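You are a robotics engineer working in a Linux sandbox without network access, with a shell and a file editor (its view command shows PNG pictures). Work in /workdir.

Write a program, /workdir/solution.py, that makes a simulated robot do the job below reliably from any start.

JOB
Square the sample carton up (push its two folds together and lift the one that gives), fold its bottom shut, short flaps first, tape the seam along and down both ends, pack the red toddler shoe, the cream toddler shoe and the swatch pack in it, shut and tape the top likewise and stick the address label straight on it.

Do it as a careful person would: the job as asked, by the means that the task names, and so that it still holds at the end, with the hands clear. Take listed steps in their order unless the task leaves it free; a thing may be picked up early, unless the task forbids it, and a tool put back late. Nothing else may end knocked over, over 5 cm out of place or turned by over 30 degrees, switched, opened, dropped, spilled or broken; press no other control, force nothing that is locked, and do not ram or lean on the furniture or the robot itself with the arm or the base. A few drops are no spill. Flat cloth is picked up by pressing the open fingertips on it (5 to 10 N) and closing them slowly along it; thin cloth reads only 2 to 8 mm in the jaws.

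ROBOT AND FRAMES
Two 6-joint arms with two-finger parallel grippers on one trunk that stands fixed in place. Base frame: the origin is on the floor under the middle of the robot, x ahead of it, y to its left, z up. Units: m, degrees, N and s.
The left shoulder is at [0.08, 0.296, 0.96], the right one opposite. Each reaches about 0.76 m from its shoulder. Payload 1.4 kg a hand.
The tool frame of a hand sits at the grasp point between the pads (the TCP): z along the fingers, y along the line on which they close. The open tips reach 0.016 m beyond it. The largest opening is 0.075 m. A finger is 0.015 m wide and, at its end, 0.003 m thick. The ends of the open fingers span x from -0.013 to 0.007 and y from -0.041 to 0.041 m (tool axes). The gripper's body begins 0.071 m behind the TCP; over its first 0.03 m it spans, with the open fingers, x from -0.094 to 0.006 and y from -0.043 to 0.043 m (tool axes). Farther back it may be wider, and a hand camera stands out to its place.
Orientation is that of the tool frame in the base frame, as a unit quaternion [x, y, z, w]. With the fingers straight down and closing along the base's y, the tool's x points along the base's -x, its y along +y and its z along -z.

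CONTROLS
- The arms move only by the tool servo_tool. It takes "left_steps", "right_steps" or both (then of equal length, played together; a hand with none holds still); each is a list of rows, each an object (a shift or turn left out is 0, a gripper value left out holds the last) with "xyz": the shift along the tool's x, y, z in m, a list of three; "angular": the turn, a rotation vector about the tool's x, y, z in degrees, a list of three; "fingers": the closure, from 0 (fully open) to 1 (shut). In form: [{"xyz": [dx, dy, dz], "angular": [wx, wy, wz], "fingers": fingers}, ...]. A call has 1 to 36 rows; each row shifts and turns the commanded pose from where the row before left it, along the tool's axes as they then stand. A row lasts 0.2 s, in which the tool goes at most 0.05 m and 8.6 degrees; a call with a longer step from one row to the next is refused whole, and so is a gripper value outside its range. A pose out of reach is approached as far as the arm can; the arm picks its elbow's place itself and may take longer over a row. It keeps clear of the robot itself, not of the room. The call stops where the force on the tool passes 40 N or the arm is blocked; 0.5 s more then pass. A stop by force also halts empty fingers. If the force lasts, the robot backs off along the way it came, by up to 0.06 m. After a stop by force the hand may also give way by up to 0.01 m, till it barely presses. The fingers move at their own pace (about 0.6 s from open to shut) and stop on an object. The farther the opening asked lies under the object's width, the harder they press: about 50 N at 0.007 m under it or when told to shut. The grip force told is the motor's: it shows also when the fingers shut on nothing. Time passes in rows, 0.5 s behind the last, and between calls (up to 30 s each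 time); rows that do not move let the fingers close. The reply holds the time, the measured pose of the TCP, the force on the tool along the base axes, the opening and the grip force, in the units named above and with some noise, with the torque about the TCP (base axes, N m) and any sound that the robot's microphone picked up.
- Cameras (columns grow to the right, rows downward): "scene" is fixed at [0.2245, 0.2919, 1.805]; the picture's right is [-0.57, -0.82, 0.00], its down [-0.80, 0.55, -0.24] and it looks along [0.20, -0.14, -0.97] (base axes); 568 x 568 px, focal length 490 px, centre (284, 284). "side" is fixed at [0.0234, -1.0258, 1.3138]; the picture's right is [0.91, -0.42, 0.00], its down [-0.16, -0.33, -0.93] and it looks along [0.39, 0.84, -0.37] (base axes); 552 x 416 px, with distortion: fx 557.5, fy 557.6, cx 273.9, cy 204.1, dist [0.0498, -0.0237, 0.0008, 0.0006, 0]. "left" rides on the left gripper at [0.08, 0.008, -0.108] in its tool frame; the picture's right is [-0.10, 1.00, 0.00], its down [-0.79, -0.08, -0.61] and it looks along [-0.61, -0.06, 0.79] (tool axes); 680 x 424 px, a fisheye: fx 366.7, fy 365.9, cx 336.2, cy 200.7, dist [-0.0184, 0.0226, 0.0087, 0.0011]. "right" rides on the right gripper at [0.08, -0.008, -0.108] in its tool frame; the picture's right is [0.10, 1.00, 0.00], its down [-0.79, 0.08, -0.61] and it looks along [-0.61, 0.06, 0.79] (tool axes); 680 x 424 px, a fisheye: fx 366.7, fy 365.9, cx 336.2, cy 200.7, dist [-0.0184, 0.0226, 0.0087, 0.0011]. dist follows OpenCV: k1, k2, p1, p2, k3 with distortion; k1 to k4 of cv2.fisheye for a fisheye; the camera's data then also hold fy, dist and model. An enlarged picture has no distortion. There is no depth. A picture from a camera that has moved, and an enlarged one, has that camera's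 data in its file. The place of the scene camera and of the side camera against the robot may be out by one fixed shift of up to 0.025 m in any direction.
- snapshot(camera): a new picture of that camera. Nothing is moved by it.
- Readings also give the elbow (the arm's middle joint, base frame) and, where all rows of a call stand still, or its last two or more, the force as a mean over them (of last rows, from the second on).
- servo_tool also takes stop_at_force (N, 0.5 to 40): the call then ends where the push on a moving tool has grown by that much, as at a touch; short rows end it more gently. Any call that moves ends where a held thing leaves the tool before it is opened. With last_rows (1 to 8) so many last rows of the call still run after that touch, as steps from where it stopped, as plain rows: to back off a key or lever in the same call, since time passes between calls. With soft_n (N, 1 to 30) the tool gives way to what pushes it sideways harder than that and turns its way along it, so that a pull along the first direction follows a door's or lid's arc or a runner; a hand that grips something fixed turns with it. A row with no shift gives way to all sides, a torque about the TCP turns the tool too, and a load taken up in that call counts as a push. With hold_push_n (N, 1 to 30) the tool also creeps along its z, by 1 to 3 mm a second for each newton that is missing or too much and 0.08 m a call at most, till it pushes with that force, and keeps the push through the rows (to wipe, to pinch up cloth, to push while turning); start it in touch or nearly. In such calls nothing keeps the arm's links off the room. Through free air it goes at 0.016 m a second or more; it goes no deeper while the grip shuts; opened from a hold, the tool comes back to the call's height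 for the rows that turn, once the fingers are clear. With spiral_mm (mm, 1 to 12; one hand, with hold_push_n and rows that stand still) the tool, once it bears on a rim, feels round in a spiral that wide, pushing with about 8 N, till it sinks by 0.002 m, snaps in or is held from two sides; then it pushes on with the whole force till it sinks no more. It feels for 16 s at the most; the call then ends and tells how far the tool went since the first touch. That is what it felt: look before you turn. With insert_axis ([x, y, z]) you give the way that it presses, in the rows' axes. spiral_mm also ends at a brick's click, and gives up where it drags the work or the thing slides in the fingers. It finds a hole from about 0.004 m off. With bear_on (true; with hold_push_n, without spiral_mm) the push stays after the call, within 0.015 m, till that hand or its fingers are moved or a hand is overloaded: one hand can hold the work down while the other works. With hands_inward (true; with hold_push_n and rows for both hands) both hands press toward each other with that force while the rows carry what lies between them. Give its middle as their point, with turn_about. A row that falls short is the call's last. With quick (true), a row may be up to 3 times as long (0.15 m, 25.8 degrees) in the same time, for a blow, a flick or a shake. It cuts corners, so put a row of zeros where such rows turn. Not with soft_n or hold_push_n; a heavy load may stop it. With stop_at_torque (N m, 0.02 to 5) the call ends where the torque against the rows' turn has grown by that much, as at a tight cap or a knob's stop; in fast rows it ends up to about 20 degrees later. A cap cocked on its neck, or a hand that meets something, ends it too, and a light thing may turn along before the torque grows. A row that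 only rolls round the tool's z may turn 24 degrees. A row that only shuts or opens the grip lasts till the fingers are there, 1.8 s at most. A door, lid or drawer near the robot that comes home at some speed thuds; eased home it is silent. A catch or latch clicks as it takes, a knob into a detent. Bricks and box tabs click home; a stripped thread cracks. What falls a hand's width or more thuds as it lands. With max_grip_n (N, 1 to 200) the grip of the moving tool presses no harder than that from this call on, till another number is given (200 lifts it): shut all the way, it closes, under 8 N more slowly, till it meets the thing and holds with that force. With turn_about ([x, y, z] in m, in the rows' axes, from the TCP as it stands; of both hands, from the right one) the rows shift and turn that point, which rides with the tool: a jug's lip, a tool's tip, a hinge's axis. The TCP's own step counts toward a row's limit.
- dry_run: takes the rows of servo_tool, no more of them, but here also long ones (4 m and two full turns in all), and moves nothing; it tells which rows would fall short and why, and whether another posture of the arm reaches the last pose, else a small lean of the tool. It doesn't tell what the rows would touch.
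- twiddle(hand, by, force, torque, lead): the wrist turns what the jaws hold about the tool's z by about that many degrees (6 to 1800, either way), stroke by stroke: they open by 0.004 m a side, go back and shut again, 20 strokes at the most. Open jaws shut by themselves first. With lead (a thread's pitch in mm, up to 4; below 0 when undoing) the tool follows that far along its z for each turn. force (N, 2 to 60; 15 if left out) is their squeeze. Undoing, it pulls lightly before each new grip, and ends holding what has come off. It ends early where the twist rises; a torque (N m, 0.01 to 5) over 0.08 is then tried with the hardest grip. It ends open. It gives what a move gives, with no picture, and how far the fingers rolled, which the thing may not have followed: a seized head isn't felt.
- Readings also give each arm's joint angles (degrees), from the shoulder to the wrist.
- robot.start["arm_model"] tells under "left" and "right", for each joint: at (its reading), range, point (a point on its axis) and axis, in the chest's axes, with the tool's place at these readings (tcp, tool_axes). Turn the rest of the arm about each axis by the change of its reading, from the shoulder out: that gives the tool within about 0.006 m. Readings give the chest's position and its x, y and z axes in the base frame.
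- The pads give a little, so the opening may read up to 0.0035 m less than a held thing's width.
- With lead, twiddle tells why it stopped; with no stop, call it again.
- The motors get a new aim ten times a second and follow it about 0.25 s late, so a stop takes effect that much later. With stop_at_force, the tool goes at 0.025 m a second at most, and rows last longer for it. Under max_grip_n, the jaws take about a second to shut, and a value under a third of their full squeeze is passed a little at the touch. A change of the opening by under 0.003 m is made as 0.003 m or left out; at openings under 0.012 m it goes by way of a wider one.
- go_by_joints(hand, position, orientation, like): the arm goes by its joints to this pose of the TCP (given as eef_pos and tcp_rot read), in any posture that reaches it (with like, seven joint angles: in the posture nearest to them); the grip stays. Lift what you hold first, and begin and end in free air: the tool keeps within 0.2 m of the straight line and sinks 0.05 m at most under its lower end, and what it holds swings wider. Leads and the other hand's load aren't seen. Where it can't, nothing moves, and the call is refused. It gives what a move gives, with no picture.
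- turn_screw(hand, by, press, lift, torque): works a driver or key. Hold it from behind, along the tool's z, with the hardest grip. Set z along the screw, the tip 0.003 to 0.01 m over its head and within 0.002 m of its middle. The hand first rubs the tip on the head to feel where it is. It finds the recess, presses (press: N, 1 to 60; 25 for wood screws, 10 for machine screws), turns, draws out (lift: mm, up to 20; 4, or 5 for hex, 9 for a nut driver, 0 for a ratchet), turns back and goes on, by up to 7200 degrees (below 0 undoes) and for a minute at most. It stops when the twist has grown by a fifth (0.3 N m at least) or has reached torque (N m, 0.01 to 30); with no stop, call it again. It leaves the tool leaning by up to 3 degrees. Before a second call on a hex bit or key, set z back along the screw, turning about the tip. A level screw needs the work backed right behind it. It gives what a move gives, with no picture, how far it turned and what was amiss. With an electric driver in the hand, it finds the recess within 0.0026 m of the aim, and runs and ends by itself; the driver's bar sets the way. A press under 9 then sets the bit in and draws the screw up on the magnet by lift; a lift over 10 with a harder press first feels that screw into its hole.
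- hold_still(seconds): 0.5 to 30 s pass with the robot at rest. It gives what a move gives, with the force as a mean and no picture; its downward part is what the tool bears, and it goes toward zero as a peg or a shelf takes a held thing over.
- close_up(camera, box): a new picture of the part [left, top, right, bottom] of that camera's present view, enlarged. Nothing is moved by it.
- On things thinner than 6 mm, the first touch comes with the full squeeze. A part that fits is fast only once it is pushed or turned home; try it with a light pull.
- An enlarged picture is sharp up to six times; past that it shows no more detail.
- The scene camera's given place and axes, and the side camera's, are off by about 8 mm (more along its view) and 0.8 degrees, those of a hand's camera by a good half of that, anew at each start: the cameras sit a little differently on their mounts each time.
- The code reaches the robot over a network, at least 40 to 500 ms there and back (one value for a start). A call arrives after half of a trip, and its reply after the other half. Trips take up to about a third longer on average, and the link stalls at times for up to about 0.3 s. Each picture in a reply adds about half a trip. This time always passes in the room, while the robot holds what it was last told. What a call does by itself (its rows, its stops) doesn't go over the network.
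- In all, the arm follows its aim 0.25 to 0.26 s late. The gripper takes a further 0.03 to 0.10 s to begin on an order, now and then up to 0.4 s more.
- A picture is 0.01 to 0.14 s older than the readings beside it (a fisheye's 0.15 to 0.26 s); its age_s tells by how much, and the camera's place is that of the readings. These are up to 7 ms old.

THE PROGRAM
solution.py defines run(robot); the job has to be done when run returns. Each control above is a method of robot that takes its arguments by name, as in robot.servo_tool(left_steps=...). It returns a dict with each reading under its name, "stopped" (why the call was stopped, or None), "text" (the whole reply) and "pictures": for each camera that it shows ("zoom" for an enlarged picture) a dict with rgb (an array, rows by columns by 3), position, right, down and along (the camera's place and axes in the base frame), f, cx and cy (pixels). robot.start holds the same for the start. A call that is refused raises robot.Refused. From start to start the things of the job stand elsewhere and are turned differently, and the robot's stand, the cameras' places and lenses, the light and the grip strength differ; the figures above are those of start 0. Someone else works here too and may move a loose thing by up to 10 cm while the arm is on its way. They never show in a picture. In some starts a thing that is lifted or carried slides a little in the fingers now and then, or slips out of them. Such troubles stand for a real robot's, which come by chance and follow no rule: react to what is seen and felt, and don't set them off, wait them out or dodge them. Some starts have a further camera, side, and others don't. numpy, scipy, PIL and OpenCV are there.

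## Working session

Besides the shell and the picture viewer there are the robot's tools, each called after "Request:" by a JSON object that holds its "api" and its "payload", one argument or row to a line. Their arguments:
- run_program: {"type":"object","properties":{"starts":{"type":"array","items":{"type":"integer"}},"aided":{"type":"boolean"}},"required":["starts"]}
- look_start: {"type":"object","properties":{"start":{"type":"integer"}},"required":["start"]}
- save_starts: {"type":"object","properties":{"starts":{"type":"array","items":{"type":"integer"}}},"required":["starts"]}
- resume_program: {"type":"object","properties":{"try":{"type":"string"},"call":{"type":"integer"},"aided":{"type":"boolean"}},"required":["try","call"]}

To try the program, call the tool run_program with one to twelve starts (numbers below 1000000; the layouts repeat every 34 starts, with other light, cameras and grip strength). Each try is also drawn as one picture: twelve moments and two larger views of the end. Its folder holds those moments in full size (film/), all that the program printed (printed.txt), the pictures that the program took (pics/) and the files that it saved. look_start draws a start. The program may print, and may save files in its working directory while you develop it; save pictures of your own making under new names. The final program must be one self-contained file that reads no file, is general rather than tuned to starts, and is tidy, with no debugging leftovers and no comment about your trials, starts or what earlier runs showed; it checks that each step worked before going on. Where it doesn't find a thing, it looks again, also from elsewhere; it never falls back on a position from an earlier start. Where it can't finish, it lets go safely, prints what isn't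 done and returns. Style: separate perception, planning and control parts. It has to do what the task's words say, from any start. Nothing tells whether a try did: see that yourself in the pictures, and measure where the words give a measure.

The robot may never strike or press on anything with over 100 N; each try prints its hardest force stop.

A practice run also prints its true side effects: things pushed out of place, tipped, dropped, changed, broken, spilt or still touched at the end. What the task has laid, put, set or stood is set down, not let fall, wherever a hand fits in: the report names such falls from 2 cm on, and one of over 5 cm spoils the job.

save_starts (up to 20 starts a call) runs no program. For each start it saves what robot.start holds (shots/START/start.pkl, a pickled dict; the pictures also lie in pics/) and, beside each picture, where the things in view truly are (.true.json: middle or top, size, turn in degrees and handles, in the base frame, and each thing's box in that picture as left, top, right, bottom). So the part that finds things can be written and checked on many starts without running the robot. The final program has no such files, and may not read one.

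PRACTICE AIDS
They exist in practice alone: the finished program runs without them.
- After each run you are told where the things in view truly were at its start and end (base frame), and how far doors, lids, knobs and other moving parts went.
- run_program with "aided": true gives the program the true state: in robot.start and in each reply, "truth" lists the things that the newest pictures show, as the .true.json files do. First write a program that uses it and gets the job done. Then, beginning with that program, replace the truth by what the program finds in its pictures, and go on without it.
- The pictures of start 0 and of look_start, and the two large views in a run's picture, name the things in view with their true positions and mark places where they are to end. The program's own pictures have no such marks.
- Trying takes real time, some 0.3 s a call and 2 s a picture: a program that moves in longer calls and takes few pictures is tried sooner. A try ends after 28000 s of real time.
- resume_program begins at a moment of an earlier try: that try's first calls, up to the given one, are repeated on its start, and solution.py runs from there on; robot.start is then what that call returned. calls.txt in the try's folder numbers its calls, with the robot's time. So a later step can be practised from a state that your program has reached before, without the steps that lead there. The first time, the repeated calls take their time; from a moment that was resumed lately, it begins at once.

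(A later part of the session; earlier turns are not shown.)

```bash
cd /workdir && cp -r src bak/src_c21a && cat src/[a-e]_*.py > solution.py && wc solution.py && diff -r src bak/src_c20a; cd an && python3 lint.py
```

```text
  2897  16973 148460 solution.py
diff -r src/b_perception.py bak/src_c20a/b_perception.py
104c104
<     """The table's colour in a view. Overexposure bleaches it; then its hue is taken from its lightly shaded parts."""
---
>     """The table's colour in a view."""
113,117c113
<     white = np.median(colours[(blue >= low) & (blue <= high)], axis=0)
<     shaded = colours[(blue > 0.6 * white[2]) & (blue < 0.8 * white[2])]
<     if white.max() < 245 or len(shaded) < 20:
<         return white
<     return np.maximum(white, white[2] * np.median(shaded / shaded[:, 2:], axis=0) / (1.08, 1.04, 1))
---
>     return np.median(colours[(blue >= low) & (blue <= high)], axis=0)
diff -r src/e_job.py bak/src_c20a/e_job.py
162,167c162,163
<         """The stroke of a plan; the carton is first shifted if it overhangs the table or the arms have too little room."""
<         def in_place():
<             planned, overhang = plan(self.carton, self.bench), -self.bench.room_for(self.carton)[0]
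<             return replace(planned, strain=max(planned.strain, min(overhang / 0.025, 1.9)))
< 
<         stroke = in_place()
---
>         """The stroke of a plan; the carton is first shifted if the arms have too little room for it where it stands."""
>         stroke = plan(self.carton, self.bench)
173c169
<             stroke = in_place()
---
>             stroke = plan(self.carton, self.bench)
670c666
<         def roll(paths, shift=ZERO):
---
>         def roll(paths, shift=ZERO, most_lag=0.035):
674a671,673
>             if np.linalg.norm(arms.lag('left')) > most_lag:
>                 trim.farther -= 0.007
>                 raise Trouble('the roller has left the carton')
680,684c679,681
<         for name in ('press', 'seam', 'end'):
<             roll(phases[name], out * (trim.farther + np.clip(arms.lag('left') @ out, -0.015, 0.015)) * (name == 'end'))
<             if np.linalg.norm(arms.lag('left')) > 0.035:
<                 trim.farther -= 0.007
<                 raise Trouble('the roller has left the carton')
---
>         roll(phases['press'])
>         roll(phases['seam'])
>         roll(phases['end'], out * (trim.farther + np.clip(arms.lag('left') @ out, -0.015, 0.015)))
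688,690c685,686
<         roll(phases['lean'])
<         sunk, leg = arms.lag('left')[2], phases['leg']['left']
<         overrun = np.linalg.norm(arms.lag('left')) > 0.03 and sunk < 0.015
---
>         roll(phases['lean'], most_lag=math.inf)
>         overrun, sunk = np.linalg.norm(arms.lag('left')) > 0.03, arms.lag('left')[2]
697c693
<             for aim in leg:
---
>             for aim in phases['leg']['left']:
699,700d694
<                 if arms.point('left')[2] < leg[-1].point[2] + rise - 0.006:
<                     break
702c696
<                 roll({'left': [aim]}, -UP * 0.011)
---
>                 roll({'left': phases['leg']['left'][-1:]}, -UP * 0.011)
Counter({130: 70, 140: 12, 150: 1}) 2897
```

```bash
cd /workdir; ls
```

```text
__pycache__
an
b.sh
bak
dev
last.sh
mk.sh
mont.py
pics
plot.py
py.sh
runs
shots
solution.py
sq.sh
src
start0
t.sh
u.sh
v.sh
```

```bash
cd /workdir; python3 -c "import solution; print('ok')"
```

```text
ok
```

Request:
{"api": "run_program", "payload": {
  "starts": [162,166,172,173,174,175,176,177,178,179,180,181]
}}

```text
start 162: the program ran to its end; ended at 1568 s after 587 calls; force stops 0; side effects: none; picture: runs/086_start162/film.png
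truly, at the start (base frame, m): sample carton middle [0.398, -0.064, 0.742], turned -109.0 degrees; toddler shoe middle [0.341, 0.263, 0.762], turned -6.0 degrees; sample carton inside top [0.356, -0.049, 0.828], turned -109.0 degrees; toddler shoe middle [0.379, 0.355, 0.763], turned 152.0 degrees; swatch pack middle [0.581, 0.318, 0.752], turned -162.0 degrees; address label middle [0.4, -0.447, 0.815], turned -100.0 degrees; red tape gun middle [0.429, 0.132, 0.769], turned 3.0 degrees; sample carton front bottom flap middle [0.309, -0.033, 0.742], turned to 0.0 degrees (shut 90.0, open 0.0); sample carton left bottom flap middle [0.325, -0.001, 0.749], turned to 0.0 degrees (shut 90.0, open 0.0); sample carton left wall middle [0.41, -0.03, 0.749], turned to 2.0 degrees (shut 90.0, open 0.0); sample carton back bottom flap middle [0.254, -0.193, 0.752], turned to 0.0 degrees (shut 90.0, open 0.0); sample carton back wall middle [0.343, -0.224, 0.752], turned to 178.0 degrees (shut 90.0, open 0.0); sample carton right bottom flap middle [0.246, -0.228, 0.745], turned to -0.0 degrees (shut 90.0, open 0.0); sample carton right wall middle [0.331, -0.257, 0.745], turned to 2.0 degrees (shut 90.0, open 0.0); sample carton front top flap middle [0.487, -0.094, 0.742], turned to 0.0 degrees (shut 90.0, open 0.0); sample carton left top flap middle [0.495, -0.06, 0.749], turned to 0.0 degrees (shut 90.0, open 0.0)
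truly, at the end (base frame, m): sample carton middle [0.331, -0.101, 0.792], turned 59.0 degrees; toddler shoe middle [0.393, -0.095, 0.768], turned 57.0 degrees; sample carton inside top [0.405, -0.146, 0.748], turned 59.0 degrees; toddler shoe middle [0.45, -0.131, 0.768], turned -123.0 degrees; swatch pack middle [0.365, -0.213, 0.76], turned 60.0 degrees; address label middle [0.373, -0.121, 0.845], turned -33.0 degrees; label feeder middle [0.425, -0.452, 0.777], turned -100.0 degrees; sample carton left wall middle [0.343, -0.248, 0.792], turned to 87.9 degrees (shut 90.0, open 0.0); cream jar middle [0.17, -0.818, 0.763], turned -97.0 degrees; sample carton left top flap middle [0.364, -0.21, 0.839], turned to 89.9 degrees (shut 90.0, open 0.0); buffing brush middle [0.242, -0.862, 0.761], turned -93.0 degrees
truly, parts that move: sample carton front bottom flap turns from 90 (shut) to 0 (open) degrees: 0 at the start, -1.5 to 90.7 on the way, 90 at the end; sample carton left bottom flap turns from 90 (shut) to 0 (open) degrees: 0 at the start, 0 to 161.5 on the way, 89.7 at the end; sample carton left wall turns from 90 (shut) to 0 (open) degrees: 2 at the start, 2 to 135 on the way, 87.9 at the end; sample carton back bottom flap turns from 90 (shut) to 0 (open) degrees: 0 at the start, -9.9 to 90.8 on the way, 90 at the end; sample carton back wall turns from 90 (shut) to 0 (open) degrees: 178 at the start, 45 to 178 on the way, 92.1 at the end; sample carton right bottom flap turns from 90 (shut) to 0 (open) degrees: -0 at the start, -0 to 158.3 on the way, 89.7 at the end; sample carton right wall turns from 90 (shut) to 0 (open) degrees: 2 at the start, 2 to 135 on the way, 87.9 at the end; sample carton front top flap turns from 90 (shut) to 0 (open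) degrees: 0 at the start, 0 to 90.3 on the way, 90 at the end
Trying again: what the fingers held has left them.
The carton is packed, taped and labelled.

start 166: the program ran to its end; ended at 1545 s after 589 calls; force stops 0; side effects: none; picture: runs/086_start166/film.png
truly, at the start (base frame, m): sample carton middle [0.451, -0.054, 0.742], turned -100.0 degrees; toddler shoe middle [0.351, 0.468, 0.762], turned 89.0 degrees; sample carton inside top [0.407, -0.047, 0.828], turned -100.0 degrees; toddler shoe middle [0.613, 0.461, 0.763], turned -174.0 degrees; swatch pack middle [0.645, 0.339, 0.752], turned 78.0 degrees; address label middle [0.349, -0.441, 0.815], turned -104.0 degrees; label feeder middle [0.374, -0.447, 0.777], turned -104.0 degrees; sample carton right bottom flap middle [0.326, -0.241, 0.745], turned to -0.0 degrees (shut 90.0, open 0.0); sample carton right wall middle [0.415, -0.256, 0.745], turned to 2.0 degrees (shut 90.0, open 0.0); sample carton back bottom flap middle [0.329, -0.205, 0.752], turned to 0.0 degrees (shut 90.0, open 0.0); sample carton back wall middle [0.421, -0.222, 0.752], turned to 178.0 degrees (shut 90.0, open 0.0); sample carton back top flap middle [0.514, -0.238, 0.752], turned to 0.0 degrees (shut 90.0, open 0.0); cream jar middle [0.342, -0.806, 0.763], turned -89.0 degrees; sample carton front bottom flap middle [0.358, -0.038, 0.742], turned to 0.0 degrees (shut 90.0, open 0.0)
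truly, at the end (base frame, m): sample carton middle [0.459, -0.064, 0.792], turned 81.0 degrees; toddler shoe middle [0.517, -0.031, 0.768], turned -97.0 degrees; sample carton inside top [0.545, -0.078, 0.748], turned 81.0 degrees; toddler shoe middle [0.575, -0.051, 0.768], turned -101.0 degrees; swatch pack middle [0.542, -0.159, 0.76], turned -98.0 degrees; address label middle [0.503, -0.043, 0.845], turned -12.0 degrees; label feeder middle [0.374, -0.447, 0.777], turned -104.0 degrees; cream jar middle [0.342, -0.806, 0.763], turned -89.0 degrees
truly, parts that move: sample carton right bottom flap turns from 90 (shut) to 0 (open) degrees: -0 at the start, -0 to 163.4 on the way, 89.7 at the end; sample carton right wall turns from 90 (shut) to 0 (open) degrees: 2 at the start, 2 to 135 on the way, 89.3 at the end; sample carton back bottom flap turns from 90 (shut) to 0 (open) degrees: 0 at the start, -6.5 to 90.4 on the way, 90 at the end; sample carton back wall turns from 90 (shut) to 0 (open) degrees: 178 at the start, 45 to 178 on the way, 90.7 at the end; sample carton back top flap turns from 90 (shut) to 0 (open) degrees: 0 at the start, -0.6 to 90.3 on the way, 90.1 at the end; sample carton front bottom flap turns from 90 (shut) to 0 (open) degrees: 0 at the start, -0.4 to 90.5 on the way, 90 at the end; sample carton left bottom flap turns from 90 (shut) to 0 (open) degrees: 0 at the start, 0 to 149.9 on the way, 89.7 at the end; sample carton left wall turns from 90 (shut) to 0 (open) degrees: 2 at the start, 2 to 135 on the way, 89.3 at the end
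Trying again: the swatch pack does not go in.
Trying again: the fingers do not get round the swatch pack.
The carton is packed, taped and labelled.

start 172: the program ran to its end; ended at 1443 s after 549 calls; force stops 0; side effects: none; picture: runs/086_start172/film.png
truly, at the start (base frame, m): toddler shoe middle [0.448, 0.265, 0.762], turned -1.0 degrees; sample carton inside top [0.406, -0.073, 0.828], turned -89.0 degrees; toddler shoe middle [0.413, 0.405, 0.763], turned 123.0 degrees; swatch pack middle [0.65, 0.284, 0.752], turned -148.0 degrees; address label middle [0.405, -0.438, 0.815], turned -103.0 degrees; sample carton left bottom flap middle [0.361, -0.038, 0.749], turned to 0.0 degrees (shut 90.0, open 0.0); sample carton front bottom flap middle [0.357, -0.073, 0.742], turned to 0.0 degrees (shut 90.0, open 0.0); sample carton back bottom flap middle [0.359, -0.243, 0.752], turned to 0.0 degrees (shut 90.0, open 0.0); sample carton left wall middle [0.451, -0.037, 0.749], turned to 2.0 degrees (shut 90.0, open 0.0); sample carton right bottom flap middle [0.363, -0.278, 0.745], turned to -0.0 degrees (shut 90.0, open 0.0); sample carton back wall middle [0.452, -0.242, 0.752], turned to 178.0 degrees (shut 90.0, open 0.0); sample carton left top flap middle [0.54, -0.037, 0.749], turned to 0.0 degrees (shut 90.0, open 0.0); sample carton front top flap middle [0.545, -0.072, 0.742], turned to 0.0 degrees (shut 90.0, open 0.0); sample carton back top flap middle [0.546, -0.242, 0.752], turned to 0.0 degrees (shut 90.0, open 0.0); red tape gun middle [0.511, 0.14, 0.769], turned 8.0 degrees
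truly, at the end (base frame, m): sample carton middle [0.366, -0.107, 0.792], turned 68.0 degrees; toddler shoe middle [0.428, -0.091, 0.768], turned 65.0 degrees; sample carton inside top [0.446, -0.14, 0.748], turned 68.0 degrees; toddler shoe middle [0.488, -0.122, 0.768], turned -109.0 degrees; swatch pack middle [0.418, -0.215, 0.76], turned 69.0 degrees; address label middle [0.41, -0.122, 0.845], turned -22.0 degrees; label feeder middle [0.431, -0.444, 0.777], turned -103.0 degrees; sample carton left wall middle [0.401, -0.252, 0.792], turned to 89.2 degrees (shut 90.0, open 0.0); sample carton left top flap middle [0.417, -0.212, 0.839], turned to 89.9 degrees (shut 90.0, open 0.0); cream jar middle [0.336, -0.829, 0.763], turned -92.0 degrees
truly, parts that move: sample carton left bottom flap turns from 90 (shut) to 0 (open) degrees: 0 at the start, 0 to 153.6 on the way, 89.7 at the end; sample carton front bottom flap turns from 90 (shut) to 0 (open) degrees: 0 at the start, 0 to 90.7 on the way, 90 at the end; sample carton back bottom flap turns from 90 (shut) to 0 (open) degrees: 0 at the start, -5.7 to 90.8 on the way, 90 at the end; sample carton left wall turns from 90 (shut) to 0 (open) degrees: 2 at the start, 2 to 135 on the way, 89.2 at the end; sample carton right bottom flap turns from 90 (shut) to 0 (open) degrees: -0 at the start, -0 to 164.8 on the way, 89.7 at the end; sample carton back wall turns from 90 (shut) to 0 (open) degrees: 178 at the start, 45 to 178 on the way, 90.8 at the end; sample carton left top flap turns from 90 (shut) to 0 (open) degrees: 0 at the start, -1.1 to 114.9 on the way, 89.9 at the end; sample carton front top flap turns from 90 (shut) to 0 (open) degrees: 0 at the start, 0 to 90.3 on the way, 90 at the end
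The carton is packed, taped and labelled.

start 173: the program ran to its end; ended at 1512 s after 546 calls; force stops 0; side effects: none; picture: runs/086_start173/film.png
truly, at the start (base frame, m): toddler shoe middle [0.345, 0.248, 0.762], turned -1.0 degrees; sample carton inside top [0.494, -0.042, 0.828], turned -179.0 degrees; toddler shoe middle [0.402, 0.392, 0.763], turned -99.0 degrees; swatch pack middle [0.49, 0.267, 0.752], turned -94.0 degrees; address label middle [0.343, -0.448, 0.815], turned -93.0 degrees; red tape gun middle [0.423, 0.127, 0.769], turned 7.0 degrees; sample carton back wall middle [0.325, -0.088, 0.752], turned to 178.0 degrees (shut 90.0, open 0.0); sample carton back top flap middle [0.326, -0.182, 0.752], turned to 0.0 degrees (shut 90.0, open 0.0); sample carton right top flap middle [0.291, -0.179, 0.745], turned to -0.0 degrees (shut 90.0, open 0.0); sample carton back bottom flap middle [0.324, 0.005, 0.752], turned to 0.0 degrees (shut 90.0, open 0.0); sample carton front top flap middle [0.496, -0.18, 0.742], turned to 0.0 degrees (shut 90.0, open 0.0); sample carton front bottom flap middle [0.494, 0.007, 0.742], turned to 0.0 degrees (shut 90.0, open 0.0); sample carton left bottom flap middle [0.529, 0.004, 0.749], turned to 0.0 degrees (shut 90.0, open 0.0); sample carton left wall middle [0.53, -0.086, 0.749], turned to 2.0 degrees (shut 90.0, open 0.0); sample carton left top flap middle [0.531, -0.176, 0.749], turned to 0.0 degrees (shut 90.0, open 0.0); label feeder middle [0.369, -0.45, 0.777], turned -93.0 degrees
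truly, at the end (base frame, m): sample carton middle [0.399, -0.053, 0.792], turned 104.0 degrees; toddler shoe middle [0.443, -0.007, 0.768], turned 100.0 degrees; sample carton inside top [0.483, -0.033, 0.748], turned 104.0 degrees; toddler shoe middle [0.508, 0.01, 0.768], turned -79.0 degrees; swatch pack middle [0.5, -0.11, 0.76], turned 104.0 degrees; address label middle [0.436, -0.025, 0.845], turned 13.0 degrees; label feeder middle [0.369, -0.45, 0.777], turned -93.0 degrees; cream jar middle [0.225, -0.838, 0.763], turned -93.0 degrees
truly, parts that move: sample carton back wall turns from 90 (shut) to 0 (open) degrees: 178 at the start, 45 to 178 on the way, 91.4 at the end; sample carton back top flap turns from 90 (shut) to 0 (open) degrees: 0 at the start, -2.6 to 90.3 on the way, 90.2 at the end; sample carton right top flap turns from 90 (shut) to 0 (open) degrees: -0 at the start, -0.1 to 113 on the way, 89.9 at the end; sample carton back bottom flap turns from 90 (shut) to 0 (open) degrees: 0 at the start, -2.7 to 90.6 on the way, 90 at the end; sample carton front top flap turns from 90 (shut) to 0 (open) degrees: 0 at the start, 0 to 90.3 on the way, 90 at the end; sample carton front bottom flap turns from 90 (shut) to 0 (open) degrees: 0 at the start, 0 to 90.7 on the way, 90 at the end; sample carton left bottom flap turns from 90 (shut) to 0 (open) degrees: 0 at the start, 0 to 164.5 on the way, 89.7 at the end; sample carton left wall turns from 90 (shut) to 0 (open) degrees: 2 at the start, 2 to 135 on the way, 88.6 at the end
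The carton is packed, taped and labelled.

start 174: the program ran to its end; ended at 1418 s after 543 calls; force stops 0; side effects: none; picture: runs/086_start174/film.png
truly, at the start (base frame, m): toddler shoe middle [0.532, 0.359, 0.762], turned -160.0 degrees; sample carton inside top [0.463, 0.017, 0.828], turned -83.0 degrees; toddler shoe middle [0.543, 0.508, 0.763], turned 174.0 degrees; swatch pack middle [0.674, 0.367, 0.752], turned -167.0 degrees; address label middle [0.589, -0.348, 0.815], turned -106.0 degrees; sample carton front bottom flap middle [0.414, 0.011, 0.742], turned to 0.0 degrees (shut 90.0, open 0.0); sample carton back bottom flap middle [0.435, -0.158, 0.752], turned to 0.0 degrees (shut 90.0, open 0.0); sample carton left bottom flap middle [0.413, 0.046, 0.749], turned to 0.0 degrees (shut 90.0, open 0.0); sample carton right bottom flap middle [0.443, -0.192, 0.745], turned to -0.0 degrees (shut 90.0, open 0.0); sample carton back wall middle [0.528, -0.146, 0.752], turned to 178.0 degrees (shut 90.0, open 0.0); sample carton left wall middle [0.503, 0.057, 0.749], turned to 2.0 degrees (shut 90.0, open 0.0); sample carton right wall middle [0.533, -0.181, 0.745], turned to 2.0 degrees (shut 90.0, open 0.0); sample carton front top flap middle [0.6, 0.034, 0.742], turned to 0.0 degrees (shut 90.0, open 0.0); sample carton back top flap middle [0.621, -0.135, 0.752], turned to 0.0 degrees (shut 90.0, open 0.0); sample carton left top flap middle [0.592, 0.068, 0.749], turned to 0.0 degrees (shut 90.0, open 0.0); sample carton right top flap middle [0.622, -0.17, 0.745], turned to -0.0 degrees (shut 90.0, open 0.0)
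truly, at the end (base frame, m): sample carton middle [0.419, -0.026, 0.792], turned 76.0 degrees; toddler shoe middle [0.478, -0.009, 0.768], turned -106.0 degrees; sample carton inside top [0.503, -0.047, 0.748], turned 76.0 degrees; toddler shoe middle [0.539, -0.024, 0.768], turned -105.0 degrees; swatch pack middle [0.488, -0.12, 0.76], turned 76.0 degrees; address label middle [0.462, -0.04, 0.845], turned -15.0 degrees; cream jar middle [0.403, -0.76, 0.763], turned -92.0 degrees
truly, parts that move: sample carton front bottom flap turns from 90 (shut) to 0 (open) degrees: 0 at the start, -0.2 to 90.7 on the way, 90 at the end; sample carton back bottom flap turns from 90 (shut) to 0 (open) degrees: 0 at the start, -5.7 to 90.5 on the way, 90 at the end; sample carton left bottom flap turns from 90 (shut) to 0 (open) degrees: 0 at the start, 0 to 155.9 on the way, 89.7 at the end; sample carton right bottom flap turns from 90 (shut) to 0 (open) degrees: -0 at the start, -0 to 161 on the way, 89.7 at the end; sample carton back wall turns from 90 (shut) to 0 (open) degrees: 178 at the start, 45 to 178 on the way, 89.5 at the end; sample carton left wall turns from 90 (shut) to 0 (open) degrees: 2 at the start, 2 to 135 on the way, 90.5 at the end; sample carton right wall turns from 90 (shut) to 0 (open) degrees: 2 at the start, 2 to 135 on the way, 90.5 at the end; sample carton front top flap turns from 90 (shut) to 0 (open) degrees: 0 at the start, 0 to 90.3 on the way, 90.1 at the end
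The carton is packed, taped and labelled.

start 175: the program ran to its end; ended at 1509 s after 521 calls; force stops 0; side effects: none; picture: runs/086_start175/film.png
truly, at the start (base frame, m): sample carton middle [0.483, -0.041, 0.742], turned -91.0 degrees; toddler shoe middle [0.396, 0.424, 0.762], turned 2.0 degrees; sample carton inside top [0.439, -0.04, 0.828], turned -91.0 degrees; toddler shoe middle [0.384, 0.321, 0.763], turned 11.0 degrees; swatch pack middle [0.578, 0.352, 0.752], turned 60.0 degrees; address label middle [0.439, -0.43, 0.815], turned -91.0 degrees; label feeder middle [0.464, -0.431, 0.777], turned -91.0 degrees; red tape gun middle [0.502, 0.148, 0.769], turned 9.0 degrees; sample carton right bottom flap middle [0.388, -0.244, 0.745], turned to -0.0 degrees (shut 90.0, open 0.0); sample carton left bottom flap middle [0.394, -0.004, 0.749], turned to 0.0 degrees (shut 90.0, open 0.0); sample carton back bottom flap middle [0.385, -0.208, 0.752], turned to 0.0 degrees (shut 90.0, open 0.0); sample carton front bottom flap middle [0.389, -0.039, 0.742], turned to 0.0 degrees (shut 90.0, open 0.0); sample carton left wall middle [0.484, -0.006, 0.749], turned to 2.0 degrees (shut 90.0, open 0.0); sample carton back wall middle [0.479, -0.211, 0.752], turned to 178.0 degrees (shut 90.0, open 0.0); sample carton left top flap middle [0.574, -0.008, 0.749], turned to 0.0 degrees (shut 90.0, open 0.0); sample carton back top flap middle [0.573, -0.213, 0.752], turned to 0.0 degrees (shut 90.0, open 0.0)
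truly, at the end (base frame, m): sample carton middle [0.362, -0.073, 0.792], turned 64.0 degrees; toddler shoe middle [0.425, -0.066, 0.768], turned 62.0 degrees; sample carton inside top [0.44, -0.112, 0.748], turned 64.0 degrees; toddler shoe middle [0.484, -0.089, 0.769], turned 65.0 degrees; swatch pack middle [0.408, -0.185, 0.76], turned -116.0 degrees; address label middle [0.405, -0.091, 0.845], turned -31.0 degrees; label feeder middle [0.464, -0.431, 0.777], turned -91.0 degrees; sample carton left wall middle [0.386, -0.221, 0.792], turned to 89.8 degrees (shut 90.0, open 0.0); cream jar middle [0.332, -0.822, 0.763], turned -91.0 degrees; sample carton left top flap middle [0.405, -0.182, 0.839], turned to 89.9 degrees (shut 90.0, open 0.0)
truly, parts that move: sample carton right bottom flap turns from 90 (shut) to 0 (open) degrees: -0 at the start, -0 to 163.2 on the way, 89.7 at the end; sample carton left bottom flap turns from 90 (shut) to 0 (open) degrees: 0 at the start, 0 to 151.7 on the way, 89.7 at the end; sample carton back bottom flap turns from 90 (shut) to 0 (open) degrees: 0 at the start, -6.2 to 90.8 on the way, 90 at the end; sample carton front bottom flap turns from 90 (shut) to 0 (open) degrees: 0 at the start, 0 to 90.8 on the way, 90 at the end; sample carton left wall turns from 90 (shut) to 0 (open) degrees: 2 at the start, 2 to 135 on the way, 89.8 at the end; sample carton back wall turns from 90 (shut) to 0 (open) degrees: 178 at the start, 45 to 178 on the way, 90.2 at the end; sample carton left top flap turns from 90 (shut) to 0 (open) degrees: 0 at the start, -1.5 to 115.8 on the way, 89.9 at the end; sample carton back top flap turns from 90 (shut) to 0 (open) degrees: 0 at the start, -1.1 to 90.3 on the way, 90.2 at the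 end
Trying again: what the fingers held has left them.
The carton is packed, taped and labelled.

start 176: the program ran to its end; ended at 1503 s after 554 calls; force stops 0; side effects: none; picture: runs/086_start176/film.png
truly, at the start (base frame, m): toddler shoe middle [0.427, 0.28, 0.762], turned -4.0 degrees; sample carton inside top [0.286, -0.027, 0.828], turned -90.0 degrees; toddler shoe middle [0.474, 0.439, 0.763], turned 127.0 degrees; swatch pack middle [0.31, 0.474, 0.752], turned -150.0 degrees; address label middle [0.423, -0.44, 0.815], turned -57.0 degrees; sample carton front bottom flap middle [0.237, -0.027, 0.742], turned to 0.0 degrees (shut 90.0, open 0.0); sample carton left bottom flap middle [0.241, 0.008, 0.749], turned to 0.0 degrees (shut 90.0, open 0.0); sample carton left wall middle [0.331, 0.009, 0.749], turned to 2.0 degrees (shut 90.0, open 0.0); red tape gun middle [0.409, 0.151, 0.769], turned 9.0 degrees; sample carton back bottom flap middle [0.237, -0.197, 0.752], turned to 0.0 degrees (shut 90.0, open 0.0); sample carton back wall middle [0.331, -0.196, 0.752], turned to 178.0 degrees (shut 90.0, open 0.0); sample carton right bottom flap middle [0.241, -0.232, 0.745], turned to -0.0 degrees (shut 90.0, open 0.0); sample carton left top flap middle [0.42, 0.009, 0.749], turned to 0.0 degrees (shut 90.0, open 0.0); sample carton front top flap middle [0.424, -0.026, 0.742], turned to 0.0 degrees (shut 90.0, open 0.0); sample carton right wall middle [0.331, -0.232, 0.745], turned to 2.0 degrees (shut 90.0, open 0.0); sample carton back top flap middle [0.425, -0.196, 0.752], turned to 0.0 degrees (shut 90.0, open 0.0)
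truly, at the end (base frame, m): sample carton middle [0.343, -0.069, 0.792], turned 56.0 degrees; toddler shoe middle [0.402, -0.066, 0.768], turned 57.0 degrees; sample carton inside top [0.414, -0.118, 0.748], turned 56.0 degrees; toddler shoe middle [0.46, -0.101, 0.768], turned -123.0 degrees; swatch pack middle [0.376, -0.185, 0.76], turned 59.0 degrees; address label middle [0.38, -0.093, 0.845], turned -34.0 degrees; label feeder middle [0.445, -0.426, 0.777], turned -57.0 degrees; cream jar middle [0.289, -0.813, 0.763], turned -88.0 degrees; sample carton left wall middle [0.347, -0.217, 0.792], turned to 88.4 degrees (shut 90.0, open 0.0); sample carton left top flap middle [0.37, -0.181, 0.839], turned to 89.9 degrees (shut 90.0, open 0.0)
truly, parts that move: sample carton front bottom flap turns from 90 (shut) to 0 (open) degrees: 0 at the start, 0 to 90.5 on the way, 90 at the end; sample carton left bottom flap turns from 90 (shut) to 0 (open) degrees: 0 at the start, 0 to 157 on the way, 89.7 at the end; sample carton left wall turns from 90 (shut) to 0 (open) degrees: 2 at the start, 2 to 135 on the way, 88.4 at the end; sample carton back bottom flap turns from 90 (shut) to 0 (open) degrees: 0 at the start, -5.9 to 90.6 on the way, 90 at the end; sample carton back wall turns from 90 (shut) to 0 (open) degrees: 178 at the start, 45 to 178 on the way, 91.6 at the end; sample carton right bottom flap turns from 90 (shut) to 0 (open) degrees: -0 at the start, -0 to 161.4 on the way, 89.7 at the end; sample carton left top flap turns from 90 (shut) to 0 (open) degrees: 0 at the start, -1.9 to 114.9 on the way, 89.9 at the end; sample carton front top flap turns from 90 (shut) to 0 (open) degrees: 0 at the start, -1.3 to 90.3 on the way, 90.1 at the end
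The carton is packed, taped and labelled.

start 177: the program ran to its end; ended at 1764 s after 596 calls; force stops 0; side effects: none; picture: runs/086_start177/film.png
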